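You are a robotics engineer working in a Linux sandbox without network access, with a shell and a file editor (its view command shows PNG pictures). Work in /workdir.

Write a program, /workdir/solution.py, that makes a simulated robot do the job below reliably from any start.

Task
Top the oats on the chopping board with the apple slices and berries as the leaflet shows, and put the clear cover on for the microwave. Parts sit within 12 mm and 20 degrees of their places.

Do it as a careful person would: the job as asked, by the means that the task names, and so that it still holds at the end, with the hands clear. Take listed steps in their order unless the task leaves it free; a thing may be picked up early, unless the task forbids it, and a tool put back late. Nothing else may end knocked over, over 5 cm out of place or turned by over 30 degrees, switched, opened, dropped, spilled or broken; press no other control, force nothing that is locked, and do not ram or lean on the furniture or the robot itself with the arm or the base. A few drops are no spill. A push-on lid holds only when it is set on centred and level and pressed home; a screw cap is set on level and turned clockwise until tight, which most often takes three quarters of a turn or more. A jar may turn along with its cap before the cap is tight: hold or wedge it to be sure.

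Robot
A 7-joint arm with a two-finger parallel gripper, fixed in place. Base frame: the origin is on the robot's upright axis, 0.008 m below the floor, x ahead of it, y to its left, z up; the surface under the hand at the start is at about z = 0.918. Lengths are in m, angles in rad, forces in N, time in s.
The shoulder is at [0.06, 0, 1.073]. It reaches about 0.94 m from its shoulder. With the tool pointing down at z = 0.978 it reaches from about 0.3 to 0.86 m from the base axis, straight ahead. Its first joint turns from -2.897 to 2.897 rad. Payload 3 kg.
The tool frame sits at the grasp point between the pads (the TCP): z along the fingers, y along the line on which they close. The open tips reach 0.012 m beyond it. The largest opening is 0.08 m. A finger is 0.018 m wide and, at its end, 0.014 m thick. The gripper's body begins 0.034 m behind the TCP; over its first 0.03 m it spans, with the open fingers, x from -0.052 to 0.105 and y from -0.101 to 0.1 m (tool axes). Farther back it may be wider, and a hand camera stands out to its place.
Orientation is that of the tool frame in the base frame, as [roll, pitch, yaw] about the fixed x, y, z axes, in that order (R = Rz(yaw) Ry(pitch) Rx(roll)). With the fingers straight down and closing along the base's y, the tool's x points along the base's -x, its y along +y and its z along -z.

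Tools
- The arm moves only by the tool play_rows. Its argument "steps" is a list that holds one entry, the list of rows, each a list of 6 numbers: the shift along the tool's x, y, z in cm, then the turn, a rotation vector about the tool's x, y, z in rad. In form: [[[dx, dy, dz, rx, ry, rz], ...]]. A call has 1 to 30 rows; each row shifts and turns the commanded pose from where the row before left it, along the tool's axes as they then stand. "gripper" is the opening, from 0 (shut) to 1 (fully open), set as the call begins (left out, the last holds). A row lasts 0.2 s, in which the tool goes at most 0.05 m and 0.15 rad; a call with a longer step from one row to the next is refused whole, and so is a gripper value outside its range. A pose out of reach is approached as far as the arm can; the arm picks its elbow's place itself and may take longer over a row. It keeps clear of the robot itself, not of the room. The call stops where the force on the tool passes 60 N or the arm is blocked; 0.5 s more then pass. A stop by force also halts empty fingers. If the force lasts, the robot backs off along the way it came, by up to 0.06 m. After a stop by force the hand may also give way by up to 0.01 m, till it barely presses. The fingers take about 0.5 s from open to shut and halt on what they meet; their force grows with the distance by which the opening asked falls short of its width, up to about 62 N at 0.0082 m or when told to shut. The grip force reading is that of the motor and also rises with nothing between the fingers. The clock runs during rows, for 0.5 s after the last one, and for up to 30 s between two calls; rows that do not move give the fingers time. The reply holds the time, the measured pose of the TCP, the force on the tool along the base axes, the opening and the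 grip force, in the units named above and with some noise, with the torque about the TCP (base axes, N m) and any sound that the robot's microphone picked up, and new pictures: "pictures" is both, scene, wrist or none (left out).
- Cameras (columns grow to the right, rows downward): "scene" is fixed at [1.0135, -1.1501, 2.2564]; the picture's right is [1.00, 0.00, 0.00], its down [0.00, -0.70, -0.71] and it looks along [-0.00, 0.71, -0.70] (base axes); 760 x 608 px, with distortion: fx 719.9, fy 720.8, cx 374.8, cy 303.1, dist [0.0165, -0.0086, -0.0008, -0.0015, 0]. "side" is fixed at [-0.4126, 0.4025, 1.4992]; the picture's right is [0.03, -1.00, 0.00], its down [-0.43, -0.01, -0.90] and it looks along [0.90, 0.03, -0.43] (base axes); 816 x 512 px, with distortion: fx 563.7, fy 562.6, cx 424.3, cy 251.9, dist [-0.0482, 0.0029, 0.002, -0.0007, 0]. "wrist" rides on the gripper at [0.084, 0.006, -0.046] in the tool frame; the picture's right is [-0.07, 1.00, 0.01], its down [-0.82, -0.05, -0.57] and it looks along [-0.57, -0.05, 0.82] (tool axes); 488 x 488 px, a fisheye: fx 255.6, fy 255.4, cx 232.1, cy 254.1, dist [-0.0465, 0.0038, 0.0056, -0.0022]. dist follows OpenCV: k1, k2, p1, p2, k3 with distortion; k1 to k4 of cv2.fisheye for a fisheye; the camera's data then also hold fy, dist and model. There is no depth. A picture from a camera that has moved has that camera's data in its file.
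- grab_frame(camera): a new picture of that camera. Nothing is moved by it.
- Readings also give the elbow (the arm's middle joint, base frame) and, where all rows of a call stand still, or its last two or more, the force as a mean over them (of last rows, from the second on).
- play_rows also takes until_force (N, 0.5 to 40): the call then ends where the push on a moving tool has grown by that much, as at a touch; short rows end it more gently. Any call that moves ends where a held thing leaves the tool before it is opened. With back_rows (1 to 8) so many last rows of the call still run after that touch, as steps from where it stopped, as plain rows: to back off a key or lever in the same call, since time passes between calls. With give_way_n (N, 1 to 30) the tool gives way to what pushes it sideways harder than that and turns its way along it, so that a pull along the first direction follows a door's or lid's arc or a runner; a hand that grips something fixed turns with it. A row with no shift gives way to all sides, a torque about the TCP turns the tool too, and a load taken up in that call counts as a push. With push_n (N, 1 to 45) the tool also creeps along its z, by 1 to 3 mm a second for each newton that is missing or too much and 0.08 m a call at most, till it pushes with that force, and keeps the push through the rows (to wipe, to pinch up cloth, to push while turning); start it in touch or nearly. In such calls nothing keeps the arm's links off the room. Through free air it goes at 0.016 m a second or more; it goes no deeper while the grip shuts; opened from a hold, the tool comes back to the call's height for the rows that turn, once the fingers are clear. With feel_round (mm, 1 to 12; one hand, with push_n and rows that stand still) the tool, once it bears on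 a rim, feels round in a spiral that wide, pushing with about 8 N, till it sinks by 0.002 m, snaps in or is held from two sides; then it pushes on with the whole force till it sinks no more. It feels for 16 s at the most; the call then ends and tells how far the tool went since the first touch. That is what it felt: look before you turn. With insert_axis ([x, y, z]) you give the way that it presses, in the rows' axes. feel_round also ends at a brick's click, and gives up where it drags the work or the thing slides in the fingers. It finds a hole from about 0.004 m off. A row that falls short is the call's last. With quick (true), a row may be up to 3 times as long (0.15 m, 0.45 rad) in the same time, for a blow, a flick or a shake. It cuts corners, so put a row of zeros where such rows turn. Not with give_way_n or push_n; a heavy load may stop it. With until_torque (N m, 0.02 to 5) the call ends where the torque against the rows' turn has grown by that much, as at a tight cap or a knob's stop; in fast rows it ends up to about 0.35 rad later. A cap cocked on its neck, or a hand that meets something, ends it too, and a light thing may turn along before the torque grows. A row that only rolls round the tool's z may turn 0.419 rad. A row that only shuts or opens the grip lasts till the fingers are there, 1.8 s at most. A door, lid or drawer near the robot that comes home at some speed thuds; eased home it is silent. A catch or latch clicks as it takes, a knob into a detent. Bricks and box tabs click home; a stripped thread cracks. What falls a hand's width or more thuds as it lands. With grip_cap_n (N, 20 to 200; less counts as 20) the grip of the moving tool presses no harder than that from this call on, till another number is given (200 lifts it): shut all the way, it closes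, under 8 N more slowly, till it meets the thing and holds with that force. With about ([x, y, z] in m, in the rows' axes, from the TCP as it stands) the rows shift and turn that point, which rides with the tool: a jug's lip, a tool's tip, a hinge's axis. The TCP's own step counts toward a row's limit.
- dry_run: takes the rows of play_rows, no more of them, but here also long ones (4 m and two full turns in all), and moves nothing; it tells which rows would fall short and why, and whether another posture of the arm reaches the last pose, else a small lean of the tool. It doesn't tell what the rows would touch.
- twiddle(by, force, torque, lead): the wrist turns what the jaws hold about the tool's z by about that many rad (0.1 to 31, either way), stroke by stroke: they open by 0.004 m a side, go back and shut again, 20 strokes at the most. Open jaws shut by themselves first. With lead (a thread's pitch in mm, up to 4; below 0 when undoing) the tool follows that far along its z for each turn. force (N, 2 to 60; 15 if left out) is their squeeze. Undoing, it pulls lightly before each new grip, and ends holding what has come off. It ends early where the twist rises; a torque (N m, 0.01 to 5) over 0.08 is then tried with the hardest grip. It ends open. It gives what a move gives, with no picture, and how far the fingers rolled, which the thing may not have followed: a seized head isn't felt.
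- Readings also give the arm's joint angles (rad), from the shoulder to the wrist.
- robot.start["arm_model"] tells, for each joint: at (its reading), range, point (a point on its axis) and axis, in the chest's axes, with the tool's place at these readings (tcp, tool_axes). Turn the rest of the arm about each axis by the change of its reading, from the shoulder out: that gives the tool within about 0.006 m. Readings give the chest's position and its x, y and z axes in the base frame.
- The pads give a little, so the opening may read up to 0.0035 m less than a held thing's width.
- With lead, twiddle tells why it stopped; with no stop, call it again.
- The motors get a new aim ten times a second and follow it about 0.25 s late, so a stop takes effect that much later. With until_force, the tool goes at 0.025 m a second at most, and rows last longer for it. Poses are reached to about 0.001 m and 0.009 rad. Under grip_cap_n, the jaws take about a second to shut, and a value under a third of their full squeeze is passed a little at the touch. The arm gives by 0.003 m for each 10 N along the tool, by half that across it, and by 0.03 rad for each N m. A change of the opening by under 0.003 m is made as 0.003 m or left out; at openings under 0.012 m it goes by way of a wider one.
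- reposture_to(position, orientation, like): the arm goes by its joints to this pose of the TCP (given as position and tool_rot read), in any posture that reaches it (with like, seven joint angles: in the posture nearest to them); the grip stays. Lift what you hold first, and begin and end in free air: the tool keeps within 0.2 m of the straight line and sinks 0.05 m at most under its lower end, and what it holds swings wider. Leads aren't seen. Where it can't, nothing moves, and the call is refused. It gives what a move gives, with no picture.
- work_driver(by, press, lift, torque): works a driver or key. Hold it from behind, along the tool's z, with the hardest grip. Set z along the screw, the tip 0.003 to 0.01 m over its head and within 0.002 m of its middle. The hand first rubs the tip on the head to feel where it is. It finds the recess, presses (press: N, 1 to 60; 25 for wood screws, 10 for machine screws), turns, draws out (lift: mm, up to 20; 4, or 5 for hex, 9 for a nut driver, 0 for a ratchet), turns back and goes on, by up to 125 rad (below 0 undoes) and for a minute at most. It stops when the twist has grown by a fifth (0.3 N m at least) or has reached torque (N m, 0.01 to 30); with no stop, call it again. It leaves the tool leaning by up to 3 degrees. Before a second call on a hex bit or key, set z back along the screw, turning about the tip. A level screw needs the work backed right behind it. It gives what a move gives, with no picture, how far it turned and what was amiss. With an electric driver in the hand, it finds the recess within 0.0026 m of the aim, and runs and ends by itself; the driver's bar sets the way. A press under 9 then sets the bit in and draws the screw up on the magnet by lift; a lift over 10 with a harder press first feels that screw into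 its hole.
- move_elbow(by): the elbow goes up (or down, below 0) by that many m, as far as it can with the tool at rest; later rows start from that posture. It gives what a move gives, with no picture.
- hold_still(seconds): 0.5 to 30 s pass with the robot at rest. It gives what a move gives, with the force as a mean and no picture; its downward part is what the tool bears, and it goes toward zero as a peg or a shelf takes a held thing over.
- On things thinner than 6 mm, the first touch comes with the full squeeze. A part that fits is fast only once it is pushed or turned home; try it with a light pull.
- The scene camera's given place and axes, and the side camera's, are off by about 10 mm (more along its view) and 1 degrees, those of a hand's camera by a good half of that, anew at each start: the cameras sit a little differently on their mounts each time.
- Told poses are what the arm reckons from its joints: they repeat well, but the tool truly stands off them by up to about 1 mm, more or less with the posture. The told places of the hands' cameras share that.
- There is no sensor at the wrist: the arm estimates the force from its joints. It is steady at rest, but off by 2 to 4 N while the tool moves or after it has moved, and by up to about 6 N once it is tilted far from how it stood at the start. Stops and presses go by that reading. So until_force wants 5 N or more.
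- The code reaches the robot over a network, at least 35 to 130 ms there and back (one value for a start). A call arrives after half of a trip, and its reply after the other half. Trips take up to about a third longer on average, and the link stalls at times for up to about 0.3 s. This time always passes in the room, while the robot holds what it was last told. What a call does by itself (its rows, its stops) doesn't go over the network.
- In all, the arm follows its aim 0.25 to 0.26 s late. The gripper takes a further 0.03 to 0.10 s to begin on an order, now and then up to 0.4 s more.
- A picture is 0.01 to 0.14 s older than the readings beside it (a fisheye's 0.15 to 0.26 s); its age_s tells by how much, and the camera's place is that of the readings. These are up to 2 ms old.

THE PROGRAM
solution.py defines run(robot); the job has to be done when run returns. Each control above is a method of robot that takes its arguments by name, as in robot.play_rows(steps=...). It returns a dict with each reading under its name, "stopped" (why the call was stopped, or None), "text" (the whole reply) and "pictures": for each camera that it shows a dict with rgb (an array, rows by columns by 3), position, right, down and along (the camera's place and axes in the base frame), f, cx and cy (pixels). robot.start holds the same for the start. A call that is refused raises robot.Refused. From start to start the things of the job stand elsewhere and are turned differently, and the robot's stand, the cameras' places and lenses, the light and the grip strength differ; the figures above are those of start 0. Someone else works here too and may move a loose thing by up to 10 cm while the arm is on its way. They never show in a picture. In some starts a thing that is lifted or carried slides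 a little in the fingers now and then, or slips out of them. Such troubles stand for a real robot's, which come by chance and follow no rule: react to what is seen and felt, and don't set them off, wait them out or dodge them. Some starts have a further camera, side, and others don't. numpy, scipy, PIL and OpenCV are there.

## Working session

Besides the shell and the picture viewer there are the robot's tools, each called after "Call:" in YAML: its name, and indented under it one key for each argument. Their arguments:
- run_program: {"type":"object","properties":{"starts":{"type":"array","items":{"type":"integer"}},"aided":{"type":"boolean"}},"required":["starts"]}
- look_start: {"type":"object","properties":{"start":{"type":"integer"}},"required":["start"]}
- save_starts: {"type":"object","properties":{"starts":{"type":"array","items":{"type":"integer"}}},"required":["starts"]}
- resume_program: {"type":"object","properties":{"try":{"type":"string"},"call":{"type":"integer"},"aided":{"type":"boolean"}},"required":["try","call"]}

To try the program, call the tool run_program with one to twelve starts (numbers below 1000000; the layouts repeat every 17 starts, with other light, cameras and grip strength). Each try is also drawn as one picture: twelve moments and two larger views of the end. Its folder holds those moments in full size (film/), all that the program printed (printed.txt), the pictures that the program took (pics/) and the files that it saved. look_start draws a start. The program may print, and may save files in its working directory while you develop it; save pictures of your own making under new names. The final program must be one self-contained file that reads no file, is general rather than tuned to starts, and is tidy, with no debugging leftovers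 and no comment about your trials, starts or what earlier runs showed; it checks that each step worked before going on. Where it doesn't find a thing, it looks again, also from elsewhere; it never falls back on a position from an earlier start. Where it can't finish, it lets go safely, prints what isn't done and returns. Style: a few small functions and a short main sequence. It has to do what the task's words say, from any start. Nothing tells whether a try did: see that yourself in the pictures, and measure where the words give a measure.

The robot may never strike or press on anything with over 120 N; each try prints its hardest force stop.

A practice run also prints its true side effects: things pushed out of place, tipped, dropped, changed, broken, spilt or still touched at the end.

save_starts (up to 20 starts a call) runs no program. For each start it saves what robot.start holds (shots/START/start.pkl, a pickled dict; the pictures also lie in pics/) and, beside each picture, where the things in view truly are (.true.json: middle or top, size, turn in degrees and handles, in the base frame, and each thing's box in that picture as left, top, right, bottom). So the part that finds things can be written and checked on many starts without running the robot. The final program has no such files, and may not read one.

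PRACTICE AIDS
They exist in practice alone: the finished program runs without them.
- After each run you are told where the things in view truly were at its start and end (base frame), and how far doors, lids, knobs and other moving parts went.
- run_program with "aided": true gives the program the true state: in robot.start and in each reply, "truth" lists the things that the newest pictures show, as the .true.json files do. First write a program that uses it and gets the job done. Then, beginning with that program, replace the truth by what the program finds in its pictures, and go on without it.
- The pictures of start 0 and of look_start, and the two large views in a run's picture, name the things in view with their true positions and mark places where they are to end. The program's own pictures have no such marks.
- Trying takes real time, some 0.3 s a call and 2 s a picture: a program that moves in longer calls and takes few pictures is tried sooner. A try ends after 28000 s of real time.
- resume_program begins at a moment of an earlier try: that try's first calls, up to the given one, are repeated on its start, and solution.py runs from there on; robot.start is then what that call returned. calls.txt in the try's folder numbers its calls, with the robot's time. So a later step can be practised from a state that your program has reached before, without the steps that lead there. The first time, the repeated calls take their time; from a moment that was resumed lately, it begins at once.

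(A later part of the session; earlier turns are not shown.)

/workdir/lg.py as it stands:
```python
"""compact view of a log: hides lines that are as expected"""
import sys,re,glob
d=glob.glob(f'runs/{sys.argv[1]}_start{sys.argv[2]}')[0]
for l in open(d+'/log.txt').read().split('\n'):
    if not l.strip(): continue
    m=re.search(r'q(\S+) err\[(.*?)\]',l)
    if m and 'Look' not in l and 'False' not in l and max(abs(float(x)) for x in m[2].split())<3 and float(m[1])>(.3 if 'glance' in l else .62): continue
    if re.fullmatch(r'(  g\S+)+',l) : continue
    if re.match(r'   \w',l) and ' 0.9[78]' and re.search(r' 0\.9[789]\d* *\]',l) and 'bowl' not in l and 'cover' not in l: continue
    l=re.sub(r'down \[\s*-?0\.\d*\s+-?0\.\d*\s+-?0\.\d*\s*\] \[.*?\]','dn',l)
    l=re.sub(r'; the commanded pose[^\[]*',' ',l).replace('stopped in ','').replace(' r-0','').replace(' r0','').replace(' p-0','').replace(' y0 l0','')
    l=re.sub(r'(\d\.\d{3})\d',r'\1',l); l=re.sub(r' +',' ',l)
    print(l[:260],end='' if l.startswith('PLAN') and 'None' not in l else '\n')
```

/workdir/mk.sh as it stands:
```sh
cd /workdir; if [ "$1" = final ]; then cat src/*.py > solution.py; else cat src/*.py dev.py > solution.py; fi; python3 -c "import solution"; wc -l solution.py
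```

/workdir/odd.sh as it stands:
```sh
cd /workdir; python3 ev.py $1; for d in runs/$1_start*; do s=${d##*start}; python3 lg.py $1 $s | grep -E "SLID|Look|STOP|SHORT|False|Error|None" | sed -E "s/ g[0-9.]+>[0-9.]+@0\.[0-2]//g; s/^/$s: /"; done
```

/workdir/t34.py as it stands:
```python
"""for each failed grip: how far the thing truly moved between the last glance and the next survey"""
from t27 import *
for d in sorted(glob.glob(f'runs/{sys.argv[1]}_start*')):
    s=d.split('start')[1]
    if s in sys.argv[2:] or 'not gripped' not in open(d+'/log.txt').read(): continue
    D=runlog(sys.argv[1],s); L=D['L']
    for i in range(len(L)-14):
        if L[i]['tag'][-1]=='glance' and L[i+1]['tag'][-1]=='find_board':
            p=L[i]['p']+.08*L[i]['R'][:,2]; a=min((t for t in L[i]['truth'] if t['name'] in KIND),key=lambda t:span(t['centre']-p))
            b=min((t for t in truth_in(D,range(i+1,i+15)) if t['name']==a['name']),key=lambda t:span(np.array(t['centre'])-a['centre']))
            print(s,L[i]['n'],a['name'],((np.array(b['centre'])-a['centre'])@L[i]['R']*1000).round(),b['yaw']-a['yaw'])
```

Call:
run_program:
  starts: [2005,2012,2101,2102,2103,2104,2105,2106,2107,2108,2109,2110]
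  aided: true

```text
start 2005: the program ran to its end; ended at 748 s after 461 calls; force stops 0; side effects: none; picture: runs/046_start2005/film.png
truly, at the start (base frame, m): oat bowl middle [0.479, 0.231, 0.946], turned -155.0 degrees; apple slice middle [0.417, 0.363, 0.928], turned 38.0 degrees; blackberry middle [0.596, 0.458, 0.932], turned -81.0 degrees; apple slice middle [0.597, 0.52, 0.914], turned 94.0 degrees; blackberry middle [0.526, 0.44, 0.932], turned 28.0 degrees; apple slice middle [0.752, 0.333, 0.915], turned -132.0 degrees; blackberry middle [0.532, 0.592, 0.917], turned 122.0 degrees; raspberry middle [0.62, 0.401, 0.931], turned -82.0 degrees; microwave cover middle [0.358, 0.496, 0.953], turned -83.0 degrees; chopping board middle [0.479, 0.459, 0.913], turned -48.0 degrees; apple middle [0.203, 0.657, 0.939], turned -164.0 degrees
truly, at the end (base frame, m): oat bowl middle [0.45, 0.186, 0.939], turned -155.0 degrees; apple slice middle [0.467, 0.149, 0.967], turned -67.0 degrees; blackberry middle [0.494, 0.182, 0.97], turned -161.0 degrees; apple slice middle [0.408, 0.189, 0.967], turned 175.0 degrees; blackberry middle [0.432, 0.225, 0.97], turned 53.0 degrees; apple slice middle [0.473, 0.22, 0.967], turned -125.0 degrees; blackberry middle [0.424, 0.149, 0.97], turned 133.0 degrees; raspberry middle [0.446, 0.187, 0.969], turned -169.0 degrees; microwave cover middle [0.451, 0.188, 0.997], turned -116.0 degrees; chopping board middle [0.479, 0.46, 0.913], turned -48.0 degrees
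The oats are topped and covered.

start 2012: the program ran to its end; ended at 701 s after 481 calls; force stops 0; side effects: none; picture: runs/046_start2012/film.png
truly, at the start (base frame, m): oat bowl middle [0.489, 0.421, 0.956], turned -37.0 degrees; apple slice middle [0.61, 0.264, 0.931], turned 77.0 degrees; blackberry middle [0.547, 0.195, 0.921], turned -77.0 degrees; apple slice middle [0.686, 0.426, 0.918], turned -65.0 degrees; blackberry middle [0.378, 0.363, 0.921], turned 115.0 degrees; apple slice middle [0.533, 0.528, 0.931], turned -67.0 degrees; blackberry middle [0.335, 0.399, 0.921], turned -137.0 degrees; raspberry middle [0.749, 0.325, 0.92], turned 30.0 degrees; microwave cover middle [0.361, 0.541, 0.956], turned -35.0 degrees; apple middle [0.207, 0.616, 0.942], turned -124.0 degrees
truly, at the end (base frame, m): oat bowl middle [0.526, 0.366, 0.956], turned -37.0 degrees; apple slice middle [0.55, 0.398, 0.984], turned 53.0 degrees; blackberry middle [0.509, 0.406, 0.987], turned -24.0 degrees; apple slice middle [0.485, 0.369, 0.984], turned 172.0 degrees; blackberry middle [0.569, 0.36, 0.987], turned 62.0 degrees; apple slice middle [0.542, 0.328, 0.984], turned -66.0 degrees; blackberry middle [0.499, 0.329, 0.987], turned -129.0 degrees; raspberry middle [0.522, 0.366, 0.986], turned 60.0 degrees; microwave cover middle [0.527, 0.366, 1.014], turned -72.0 degrees; chopping board middle [0.474, 0.445, 0.916], turned -43.0 degrees; leaflet middle [0.516, 0.738, 1.035], turned -43.0 degrees; apple middle [0.207, 0.616, 0.942], turned -124.0 degrees; spoon middle [0.742, 0.541, 0.918], turned -86.0 degrees
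The oats are topped and covered.

start 2101: the program ran to its end; ended at 620 s after 402 calls; force stops 0; side effects: none; picture: runs/046_start2101/film.png
truly, at the start (base frame, m): oat bowl middle [0.584, 0.381, 0.965], turned -41.0 degrees; apple slice middle [0.613, 0.218, 0.939], turned -55.0 degrees; blackberry middle [0.646, 0.132, 0.929], turned 126.0 degrees; apple slice middle [0.706, 0.326, 0.939], turned 129.0 degrees; blackberry middle [0.668, 0.498, 0.929], turned -95.0 degrees; apple slice middle [0.782, 0.334, 0.939], turned 144.0 degrees; blackberry middle [0.854, 0.284, 0.929], turned -75.0 degrees; raspberry middle [0.657, 0.218, 0.942], turned -164.0 degrees; microwave cover middle [0.46, 0.521, 0.964], turned 53.0 degrees
truly, at the end (base frame, m): oat bowl middle [0.53, 0.384, 0.965], turned -42.0 degrees; apple slice middle [0.558, 0.414, 0.992], turned 48.0 degrees; blackberry middle [0.517, 0.423, 0.996], turned 175.0 degrees; apple slice middle [0.543, 0.344, 0.992], turned -72.0 degrees; blackberry middle [0.572, 0.374, 0.996], turned -154.0 degrees; apple slice middle [0.492, 0.392, 0.992], turned 168.0 degrees; blackberry middle [0.502, 0.351, 0.996], turned 154.0 degrees; raspberry middle [0.527, 0.384, 0.995], turned -79.0 degrees; microwave cover middle [0.529, 0.382, 1.023], turned 44.0 degrees; chopping board middle [0.585, 0.395, 0.925], turned -49.0 degrees; apple middle [0.33, 0.604, 0.951], turned -158.0 degrees; leaflet middle [0.687, 0.674, 1.051], turned -49.0 degrees
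truly, parts that move: kitchen scale tare button slides from 0 (shut) to 2 (open) mm: -0 at the start, -0 to -0 on the way, -0 at the end
The oats are topped and covered.

start 2102: the program ran to its end; ended at 683 s after 430 calls; force stops 0; side effects: none; picture: runs/046_start2102/film.png
truly, at the start (base frame, m): oat bowl middle [0.556, 0.438, 0.966], turned -34.0 degrees; apple slice middle [0.631, 0.541, 0.94], turned -6.0 degrees; blackberry middle [0.708, 0.4, 0.943], turned 70.0 degrees; apple slice middle [0.756, 0.442, 0.94], turned 136.0 degrees; blackberry middle [0.485, 0.327, 0.928], turned -39.0 degrees; apple slice middle [0.429, 0.419, 0.94], turned -29.0 degrees; blackberry middle [0.588, 0.283, 0.943], turned 29.0 degrees; raspberry middle [0.704, 0.271, 0.943], turned 86.0 degrees; microwave cover middle [0.444, 0.581, 0.965], turned -85.0 degrees
truly, at the end (base frame, m): oat bowl middle [0.516, 0.426, 0.966], turned -33.0 degrees; apple slice middle [0.534, 0.39, 0.993], turned -63.0 degrees; blackberry middle [0.491, 0.389, 0.996], turned 52.0 degrees; apple slice middle [0.538, 0.461, 0.993], turned 56.0 degrees; blackberry middle [0.56, 0.425, 0.996], turned -70.0 degrees; apple slice middle [0.475, 0.43, 0.993], turned 176.0 degrees; blackberry middle [0.496, 0.467, 0.996], turned 71.0 degrees; raspberry middle [0.518, 0.423, 0.996], turned 120.0 degrees; microwave cover middle [0.517, 0.426, 1.023], turned -87.0 degrees; chopping board middle [0.568, 0.454, 0.925], turned -44.0 degrees; apple middle [0.278, 0.637, 0.95], turned -155.0 degrees; leaflet middle [0.642, 0.741, 1.048], turned -44.0 degrees
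truly, parts that move: kitchen scale tare button slides from 0 (shut) to 2 (open) mm: -0 at the start, -0 to -0 on the way, -0 at the end
The oats are topped and covered.

start 2103: the program ran to its end; ended at 715 s after 441 calls; force stops 0; side effects: none; picture: runs/046_start2103/film.png
truly, at the start (base frame, m): oat bowl middle [0.55, 0.551, 0.949], turned -143.0 degrees; apple slice middle [0.653, 0.304, 0.909], turned 62.0 degrees; blackberry middle [0.525, 0.366, 0.926], turned -100.0 degrees; apple slice middle [0.685, 0.38, 0.923], turned 109.0 degrees; blackberry middle [0.573, 0.342, 0.926], turned 20.0 degrees; apple slice middle [0.476, 0.462, 0.923], turned -119.0 degrees; blackberry middle [0.51, 0.413, 0.926], turned -55.0 degrees; raspberry middle [0.701, 0.493, 0.926], turned 44.0 degrees; microwave cover middle [0.381, 0.586, 0.948], turned -81.0 degrees
truly, at the end (base frame, m): oat bowl middle [0.55, 0.551, 0.949], turned -143.0 degrees; apple slice middle [0.566, 0.59, 0.976], turned 68.0 degrees; blackberry middle [0.533, 0.511, 0.979], turned -93.0 degrees; apple slice middle [0.575, 0.518, 0.976], turned -53.0 degrees; blackberry middle [0.593, 0.557, 0.979], turned -48.0 degrees; apple slice middle [0.509, 0.55, 0.976], turned -174.0 degrees; blackberry middle [0.523, 0.588, 0.979], turned -4.0 degrees; raspberry middle [0.55, 0.551, 0.979], turned -31.0 degrees; microwave cover middle [0.549, 0.553, 1.006], turned -103.0 degrees; chopping board middle [0.512, 0.53, 0.908], turned -41.0 degrees; leaflet middle [0.571, 0.82, 1.034], turned -41.0 degrees; apple middle [0.217, 0.692, 0.933], turned -109.0 degrees
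Looking again: the blackberry was not gripped. / The oats are topped and covered.

start 2104: the program ran to its end; ended at 653 s after 390 calls; force stops 0; side effects: none; picture: runs/046_start2104/film.png
truly, at the start (base frame, m): oat bowl middle [0.387, 0.253, 0.938], turned 39.0 degrees; apple slice middle [0.548, 0.451, 0.925], turned 51.0 degrees; blackberry middle [0.586, 0.258, 0.929], turned -6.0 degrees; apple slice middle [0.612, 0.522, 0.925], turned -71.0 degrees; blackberry middle [0.682, 0.249, 0.929], turned -136.0 degrees; apple slice middle [0.771, 0.275, 0.925], turned 50.0 degrees; blackberry middle [0.637, 0.186, 0.929], turned -150.0 degrees; raspberry middle [0.618, 0.399, 0.928], turned 2.0 degrees; microwave cover middle [0.372, 0.507, 0.95], turned 20.0 degrees
truly, at the end (base frame, m): oat bowl middle [0.39, 0.252, 0.938], turned 39.0 degrees; apple slice middle [0.364, 0.283, 0.965], turned 129.0 degrees; blackberry middle [0.418, 0.217, 0.968], turned 48.0 degrees; apple slice middle [0.376, 0.212, 0.965], turned -111.0 degrees; blackberry middle [0.404, 0.292, 0.968], turned -127.0 degrees; apple slice middle [0.429, 0.258, 0.965], turned 8.0 degrees; blackberry middle [0.344, 0.246, 0.968], turned 159.0 degrees; raspberry middle [0.389, 0.255, 0.967], turned 34.0 degrees; microwave cover middle [0.388, 0.254, 0.995], turned 1.0 degrees; chopping board middle [0.547, 0.421, 0.911], turned -52.0 degrees; apple middle [0.287, 0.636, 0.937], turned -139.0 degrees
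truly, parts that move: kitchen scale tare button slides from 0 (shut) to 2 (open) mm: -0 at the start, -0 to -0 on the way, -0 at the end
The oats are topped and covered.

start 2105: the program ran to its end; ended at 990 s after 645 calls; force stops 0; side effects: none; picture: runs/046_start2105/film.png
truly, at the start (base frame, m): oat bowl middle [0.474, 0.44, 0.947], turned -32.0 degrees; apple slice middle [0.284, 0.421, 0.909], turned 120.0 degrees; blackberry middle [0.559, 0.556, 0.911], turned -39.0 degrees; apple slice middle [0.63, 0.477, 0.908], turned -38.0 degrees; blackberry middle [0.663, 0.341, 0.911], turned -77.0 degrees; apple slice middle [0.485, 0.26, 0.908], turned 33.0 degrees; blackberry middle [0.468, 0.614, 0.911], turned 60.0 degrees; raspberry middle [0.434, 0.637, 0.911], turned -11.0 degrees; microwave cover middle [0.321, 0.58, 0.946], turned 180.0 degrees; chopping board middle [0.436, 0.474, 0.907], turned -40.0 degrees
truly, at the end (base frame, m): oat bowl middle [0.541, 0.377, 0.947], turned -34.0 degrees; apple slice middle [0.5, 0.38, 0.974], turned 175.0 degrees; blackberry middle [0.517, 0.34, 0.977], turned -28.0 degrees; apple slice middle [0.559, 0.339, 0.974], turned -64.0 degrees; blackberry middle [0.524, 0.416, 0.978], turned -81.0 degrees; apple slice middle [0.564, 0.41, 0.974], turned 56.0 degrees; blackberry middle [0.586, 0.374, 0.978], turned 161.0 degrees; raspberry middle [0.543, 0.378, 0.977], turned 8.0 degrees; microwave cover middle [0.541, 0.378, 1.005], turned 146.0 degrees; chopping board middle [0.437, 0.473, 0.907], turned -40.0 degrees; leaflet middle [0.49, 0.767, 1.037], turned -40.0 degrees; spoon middle [0.722, 0.582, 0.908], turned -115.0 degrees; apple middle [0.155, 0.628, 0.933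], turned -55.0 degrees; quarter-cup measure middle [0.788, 0.374, 0.912], turned 25.0 degrees
truly, parts that move: kitchen scale tare button slides from 0 (shut) to 2 (open) mm: -0 at the start, -0 to -0 on the way, -0 at the end
Looking again: the blackberry is not where it was seen. / The oats are topped and covered.

start 2106: the program ran to its end; ended at 552 s after 358 calls; force stops 0; side effects: none; picture: runs/046_start2106/film.png
truly, at the start (base frame, m): oat bowl middle [0.494, 0.453, 0.96], turned -39.0 degrees; apple slice middle [0.382, 0.396, 0.929], turned 26.0 degrees; blackberry middle [0.632, 0.423, 0.937], turned -135.0 degrees; apple slice middle [0.619, 0.256, 0.934], turned -121.0 degrees; blackberry middle [0.544, 0.245, 0.922], turned 2.0 degrees; apple slice middle [0.584, 0.302, 0.934], turned 92.0 degrees; blackberry middle [0.702, 0.381, 0.937], turned -7.0 degrees; raspberry middle [0.652, 0.533, 0.922], turned -39.0 degrees; microwave cover middle [0.335, 0.588, 0.959], turned 2.0 degrees; chopping board middle [0.491, 0.474, 0.919], turned -39.0 degrees
truly, at the end (base frame, m): oat bowl middle [0.494, 0.453, 0.96], turned -39.0 degrees; apple slice middle [0.509, 0.415, 0.987], turned -69.0 degrees; blackberry middle [0.538, 0.445, 0.99], turned -129.0 degrees; apple slice middle [0.52, 0.485, 0.987], turned 51.0 degrees; blackberry middle [0.479, 0.494, 0.99], turned 38.0 degrees; apple slice middle [0.454, 0.459, 0.987], turned 171.0 degrees; blackberry middle [0.466, 0.418, 0.99], turned -31.0 degrees; raspberry middle [0.491, 0.455, 0.989], turned 47.0 degrees; microwave cover middle [0.494, 0.454, 1.017], turned -8.0 degrees; chopping board middle [0.491, 0.474, 0.919], turned -39.0 degrees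; apple middle [0.202, 0.639, 0.944], turned -129.0 degrees; leaflet middle [0.517, 0.758, 1.044], turned -36.0 degrees
truly, parts that move: kitchen scale tare button slides from 0 (shut) to 2 (open) mm: -0 at the start, -0 to -0 on the way, -0 at the end
The oats are topped and covered.

start 2107: the program ran to its end; ended at 707 s after 455 calls; force stops 0; side effects: none; picture: runs/046_start2107/film.png
truly, at the start (base frame, m): oat bowl middle [0.485, 0.236, 0.947], turned -153.0 degrees; apple slice middle [0.417, 0.363, 0.928], turned 38.0 degrees; blackberry middle [0.596, 0.458, 0.932], turned -81.0 degrees; apple slice middle [0.597, 0.52, 0.914], turned 94.0 degrees; blackberry middle [0.526, 0.44, 0.932], turned 28.0 degrees; apple slice middle [0.751, 0.332, 0.915], turned -129.0 degrees; blackberry middle [0.532, 0.592, 0.917], turned 122.0 degrees; raspberry middle [0.62, 0.401, 0.931], turned -82.0 degrees; microwave cover middle [0.358, 0.496, 0.953], turned -83.0 degrees; chopping board middle [0.479, 0.459, 0.913], turned -48.0 degrees
truly, at the end (base frame, m): oat bowl middle [0.471, 0.176, 0.939], turned -153.0 degrees; apple slice middle [0.489, 0.14, 0.967], turned -63.0 degrees; blackberry middle [0.45, 0.216, 0.97], turned -55.0 degrees; apple slice middle [0.43, 0.179, 0.967], turned 177.0 degrees; blackberry middle [0.514, 0.174, 0.97], turned -49.0 degrees; apple slice middle [0.493, 0.211, 0.967], turned -124.0 degrees; blackberry middle [0.446, 0.138, 0.97], turned 133.0 degrees; raspberry middle [0.472, 0.173, 0.969], turned -63.0 degrees; microwave cover middle [0.47, 0.174, 0.997], turned -112.0 degrees; chopping board middle [0.479, 0.46, 0.913], turned -48.0 degrees; quarter-cup measure middle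 [0.828, 0.286, 0.917], turned 6.0 degrees; small plastic cup middle [0.819, 0.208, 0.924], turned -136.0 degrees
The oats are topped and covered.

start 2108: the program ran to its end; ended at 661 s after 403 calls; force stops 0; side effects: none; picture: runs/046_start2108/film.png
truly, at the start (base frame, m): oat bowl middle [0.487, 0.49, 0.967], turned -59.0 degrees; apple slice middle [0.482, 0.647, 0.941], turned 151.0 degrees; blackberry middle [0.537, 0.284, 0.944], turned 176.0 degrees; apple slice middle [0.37, 0.444, 0.941], turned -168.0 degrees; blackberry middle [0.581, 0.562, 0.944], turned -32.0 degrees; apple slice middle [0.532, 0.359, 0.941], turned -96.0 degrees; blackberry middle [0.475, 0.28, 0.929], turned 67.0 degrees; raspberry middle [0.6, 0.413, 0.944], turned -128.0 degrees; microwave cover middle [0.228, 0.563, 0.966], turned 60.0 degrees; apple middle [0.12, 0.707, 0.951], turned -65.0 degrees
truly, at the end (base frame, m): oat bowl middle [0.462, 0.481, 0.967], turned -59.0 degrees; apple slice middle [0.462, 0.438, 0.994], turned -89.0 degrees; blackberry middle [0.424, 0.457, 0.997], turned 132.0 degrees; apple slice middle [0.426, 0.5, 0.994], turned 151.0 degrees; blackberry middle [0.499, 0.459, 0.997], turned -91.0 degrees; apple slice middle [0.497, 0.501, 0.994], turned 31.0 degrees; blackberry middle [0.461, 0.524, 0.997], turned 83.0 degrees; raspberry middle [0.461, 0.476, 0.997], turned -166.0 degrees; microwave cover middle [0.462, 0.48, 1.024], turned 31.0 degrees; chopping board middle [0.415, 0.545, 0.926], turned -40.0 degrees; apple middle [0.12, 0.707, 0.951], turned -65.0 degrees; leaflet middle [0.469, 0.837, 1.049], turned -40.0 degrees
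truly, parts that move: kitchen scale tare button slides from 0 (shut) to 2 (open) mm: -0 at the start, -0 to -0 on the way, -0 at the end
The oats are topped and covered.

start 2109: the program ran to its end; ended at 564 s after 348 calls; force stops 0; side effects: none; picture: runs/046_start2109/film.png
truly, at the start (base frame, m): oat bowl middle [0.54, 0.387, 0.95], turned -39.0 degrees; apple slice middle [0.64, 0.166, 0.924], turned -111.0 degrees; blackberry middle [0.775, 0.331, 0.927], turned -97.0 degrees; apple slice middle [0.507, 0.271, 0.924], turned -127.0 degrees; blackberry middle [0.67, 0.148, 0.912], turned -166.0 degrees; apple slice middle [0.625, 0.316, 0.924], turned 115.0 degrees; blackberry middle [0.755, 0.287, 0.927], turned -112.0 degrees; raspberry middle [0.437, 0.31, 0.927], turned 46.0 degrees; microwave cover middle [0.419, 0.505, 0.949], turned 52.0 degrees; apple middle [0.224, 0.554, 0.934], turned -82.0 degrees; pot holder middle [0.121, 0.701, 0.904], its own corners [[-0.023, 0.696, 0.905], [0.108, 0.561, 0.904], [0.257, 0.705, 0.905], [0.127, 0.84, 0.905]], 100% lying open
truly, at the end (base frame, m): oat bowl middle [0.54, 0.387, 0.95], turned -39.0 degrees; apple slice middle [0.566, 0.418, 0.977], turned 51.0 degrees; blackberry middle [0.511, 0.353, 0.98], turned -77.0 degrees; apple slice middle [0.499, 0.393, 0.977], turned 171.0 degrees; blackberry middle [0.583, 0.38, 0.98], turned -146.0 degrees; apple slice middle [0.554, 0.349, 0.977], turned -69.0 degrees; blackberry middle [0.524, 0.427, 0.98], turned -76.0 degrees; raspberry middle [0.536, 0.388, 0.98], turned 164.0 degrees; microwave cover middle [0.539, 0.385, 1.007], turned 40.0 degrees; chopping board middle [0.524, 0.4, 0.909], turned -39.0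 degrees; leaflet middle [0.557, 0.712, 1.033], turned -40.0 degrees; apple middle [0.224, 0.554, 0.934], turned -82.0 degrees
The oats are topped and covered.

start 2110: the program ran to its end; ended at 662 s after 427 calls; force stops 0; side effects: none; picture: runs/046_start2110/film.png
truly, at the start (base frame, m): oat bowl middle [0.612, 0.434, 0.966], turned -36.0 degrees; apple slice middle [0.806, 0.36, 0.94], turned 42.0 degrees; blackberry middle [0.616, 0.214, 0.93], turned 141.0 degrees; apple slice middle [0.452, 0.369, 0.927], turned 112.0 degrees; blackberry middle [0.769, 0.418, 0.944], turned -177.0 degrees; apple slice middle [0.523, 0.341, 0.94], turned -23.0 degrees; blackberry middle [0.772, 0.264, 0.944], turned -1.0 degrees; raspberry middle [0.678, 0.232, 0.943], turned -109.0 degrees; microwave cover middle [0.446, 0.545, 0.965], turned 151.0 degrees
truly, at the end (base frame, m): oat bowl middle [0.612, 0.434, 0.966], turned -36.0 degrees; apple slice middle [0.572, 0.439, 0.993], turned 174.0 degrees; blackberry middle [0.594, 0.474, 0.996], turned -165.0 degrees; apple slice middle [0.629, 0.398, 0.993], turned -66.0 degrees; blackberry middle [0.657, 0.429, 0.997], turned 146.0 degrees; apple slice middle [0.636, 0.467, 0.993], turned 54.0 degrees; blackberry middle [0.587, 0.399, 0.997], turned -7.0 degrees; raspberry middle [0.613, 0.432, 0.996], turned -77.0 degrees; microwave cover middle [0.611, 0.434, 1.024], turned 144.0 degrees; chopping board middle [0.593, 0.431, 0.926], turned -42.0 degrees; apple middle [0.299, 0.58, 0.952], turned -111.0 degrees; leaflet middle [0.642, 0.725, 1.059], turned -45.0 degrees
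truly, parts that move: kitchen scale tare button slides from 0 (shut) to 2 (open) mm: -0 at the start, -0 to -0 on the way, -0 at the end
The oats are topped and covered.
```

```bash
cd /workdir; sh odd.sh 046 | cut -c1-330; grep -B3 "Looking again" runs/046_start2105/log.txt | cut -c1-250; python3 t34.py 046
```

```text
start2005 OK  a2 a2/t180 a3 r4 b1 b1 b1 m2 | pinch 19.8@2.3 22.1@1.3 21.1@1.2 | Oaaaaarbbbc stops 1 unreach 0
start2012 OK  a1 a3 a2 r4/t129 b1 b2 b1 m1 | pinch 20.5@1.7 21.7@1.0 21.3@1.8 | Oaaaaarbbbc stops 0 unreach 0
start2101 OK  a2 a1 a3 r3 b3 b2 b1 m2 | pinch 20.2@1.3 21.8@2.1 20.9@1.2 | Oaaarbbbc stops 0 unreach 0
start2102 OK  a2 a3 a1 r4 b2 b1 b1/t51 m1 | pinch 20.4@1.0 21.9@1.2 21.5@1.4 22.0@1.5 | aaaaOarbbbc stops 0 unreach 0
start2103 OK  a2 a3 a4 r0 b1 b2 b1 m2 | pinch 20.0@1.2 21.8@1.7 22.4@1.1 21.8@1.3 | aaaarbbbbc stops 0 unreach 0
start2104 OK  a2 a4 a1 r3 b3 b1 b2 m3 | pinch 20.2@1.0 20.9@1.7 | aaaarbbbc stops 0 unreach 0
start2105 OK  a1 a2 a3 r2 b2 b1/t90 b1 m1 | pinch 19.7@1.2 22.3@1.0 20.9@1.5 | OaaaaarrbbObbc stops 1 unreach 0
start2106 OK  a2 a2 a2 r4/t90 b1/t129 b1 b1 m1 | pinch 21.3@2.0 21.5@1.1 20.7@1.2 | aaarbbbc stops 0 unreach 0
start2107 OK  a1 a2/t180 a2 r3 b1 b1 b2 m2 | pinch 21.6@1.7 21.6@1.3 21.0@1.3 | Oaaaaarbbbc stops 0 unreach 0
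start2108 OK  a2 a2 a4 r5 b1/t180 b1 b2 m1 | pinch 20.8@1.6 | Oaaaarbbbc stops 0 unreach 0
start2109 OK  a2 a3 a2 r4 b1 b1 b1 m2 | pinch 19.2@1.6 22.4@1.2 21.3@1.2 | aaarbbbc stops 0 unreach 0
start2110 OK  a2 a2 a1 r2 b1/t51 b1 b1 m1 | pinch 19.8@2.1 21.9@1.0 21.0@2.5 | aaaaarbbbc stops 0 unreach 0
2005: PLAN 265 t 443.8 raspberry [0.619 0.397 0.935 ] h-105 w40 wd0.021 sl0.013 c0.22 -> [0.442 0.187 0.975 ] h168 w-38 dn g20.6>20.2@0.5 STOP 279 row 1: the held thing left the tool [0.619, 0.397, 0.935] [1.7, 1.4, 1.6] 0.019 2.3
2005: PLAN 376 t 632.7 blackberry [0.533 0.592 0.921] h-135 w-6 wd0.022 sl0.013 c0.05 -> [0.424 0.150 0.975] h-124 w34 glance96 False black [0.535 0.581 0.917] q0.26 err[ 3.4 -10.2 0.5] tilt0 grip 0.035 0.0
2102: PLAN 156 t 280.8 apple slice None
2103: PLAN 44 t 109.9 apple slice [0.684 0.381 0.93 ] h-71 w78 wd0.018 sl0.013 c0.01 -> [0.573 0.520 0.984 ] h127 w-98 dn g0.0>17.7@19.8 B dn B SLID[-3. -1. -0.] g0.0>0.0@18.6
2105: PLAN 74 t 148.1 apple slice [0.485 0.258 0.915 ] h-147 w2 wd0.018 sl0.013 c0.03 -> [0.443 0.493 0.983 ] h-122 w6 dn g0.0>17.7@18.0 B29False
2105: PLAN 300 t 465.3 raspberry [0.435 0.637 0.918] h-135 p9 w-15 wd0.021 sl0.013 c1.68 -> [0.540 0.298 0.933] h-90 p9 w58 dn g20.5>20.3@0.6 STOP 316 row 1: the held thing left the tool [0.435, 0.637, 0.918] [1.0, -1.1, 1.0] 0.019 1.2
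2105: PLAN 417 t 646.8 blackberry None
2105:  m122 black [0.080 0.676 0.911 ] q0.30 err[-391.4 63.8 -0. ] tilt0Looking again: the blackberry is not where it was seen.
2105: PLAN 556 t 874.3 blackberry [0.474 0.615 0.916] h-120 p-9 w4 wd0.022 sl0.013 c0.34 -> [0.582 0.373 0.984] h-19 p-9 w125 glance143 False black [0.476 0.617 0.911] q0.52 err[4.1 4.4 0.8] tilt0 grip 0.035 0.0
  m119 apple [0.564  0.4092 0.975 ] y55 l0 q0.87 err[-0.  -0.8  1. ] tilt0
  m119 black [0.5167 0.3394 0.978 ] y0 l0 q1.00 err[ 0.7 -0.6  1. ] tilt90
  m119 black [0.524  0.4159 0.978 ] y0 l0 q0.99 err[-0.  -0.1 -0. ] tilt0
  m122 black [0.0806 0.6768 0.911 ] y0 l0 q0.30 err[-391.4   63.8   -0. ] tilt0Looking again: the blackberry is not where it was seen.
2103 312 blackberry [-69.  55.  -0.] 1.0
```

```bash
cd /workdir && sh mk.sh final && awk 'length>110' solution.py; grep -nE "truth|open\(|pickle|print\(" solution.py; python3 -m pyflakes solution.py 2>&1 | head; cp solution.py final_v2.py.txt
```

```text
1529 solution.py
1526:            print(f"Looking again: {mishap}.")
1529:    print(f"Not in place: {undone}." if undone else "The oats are topped and covered.")
python3.13: No module named pyflakes
```

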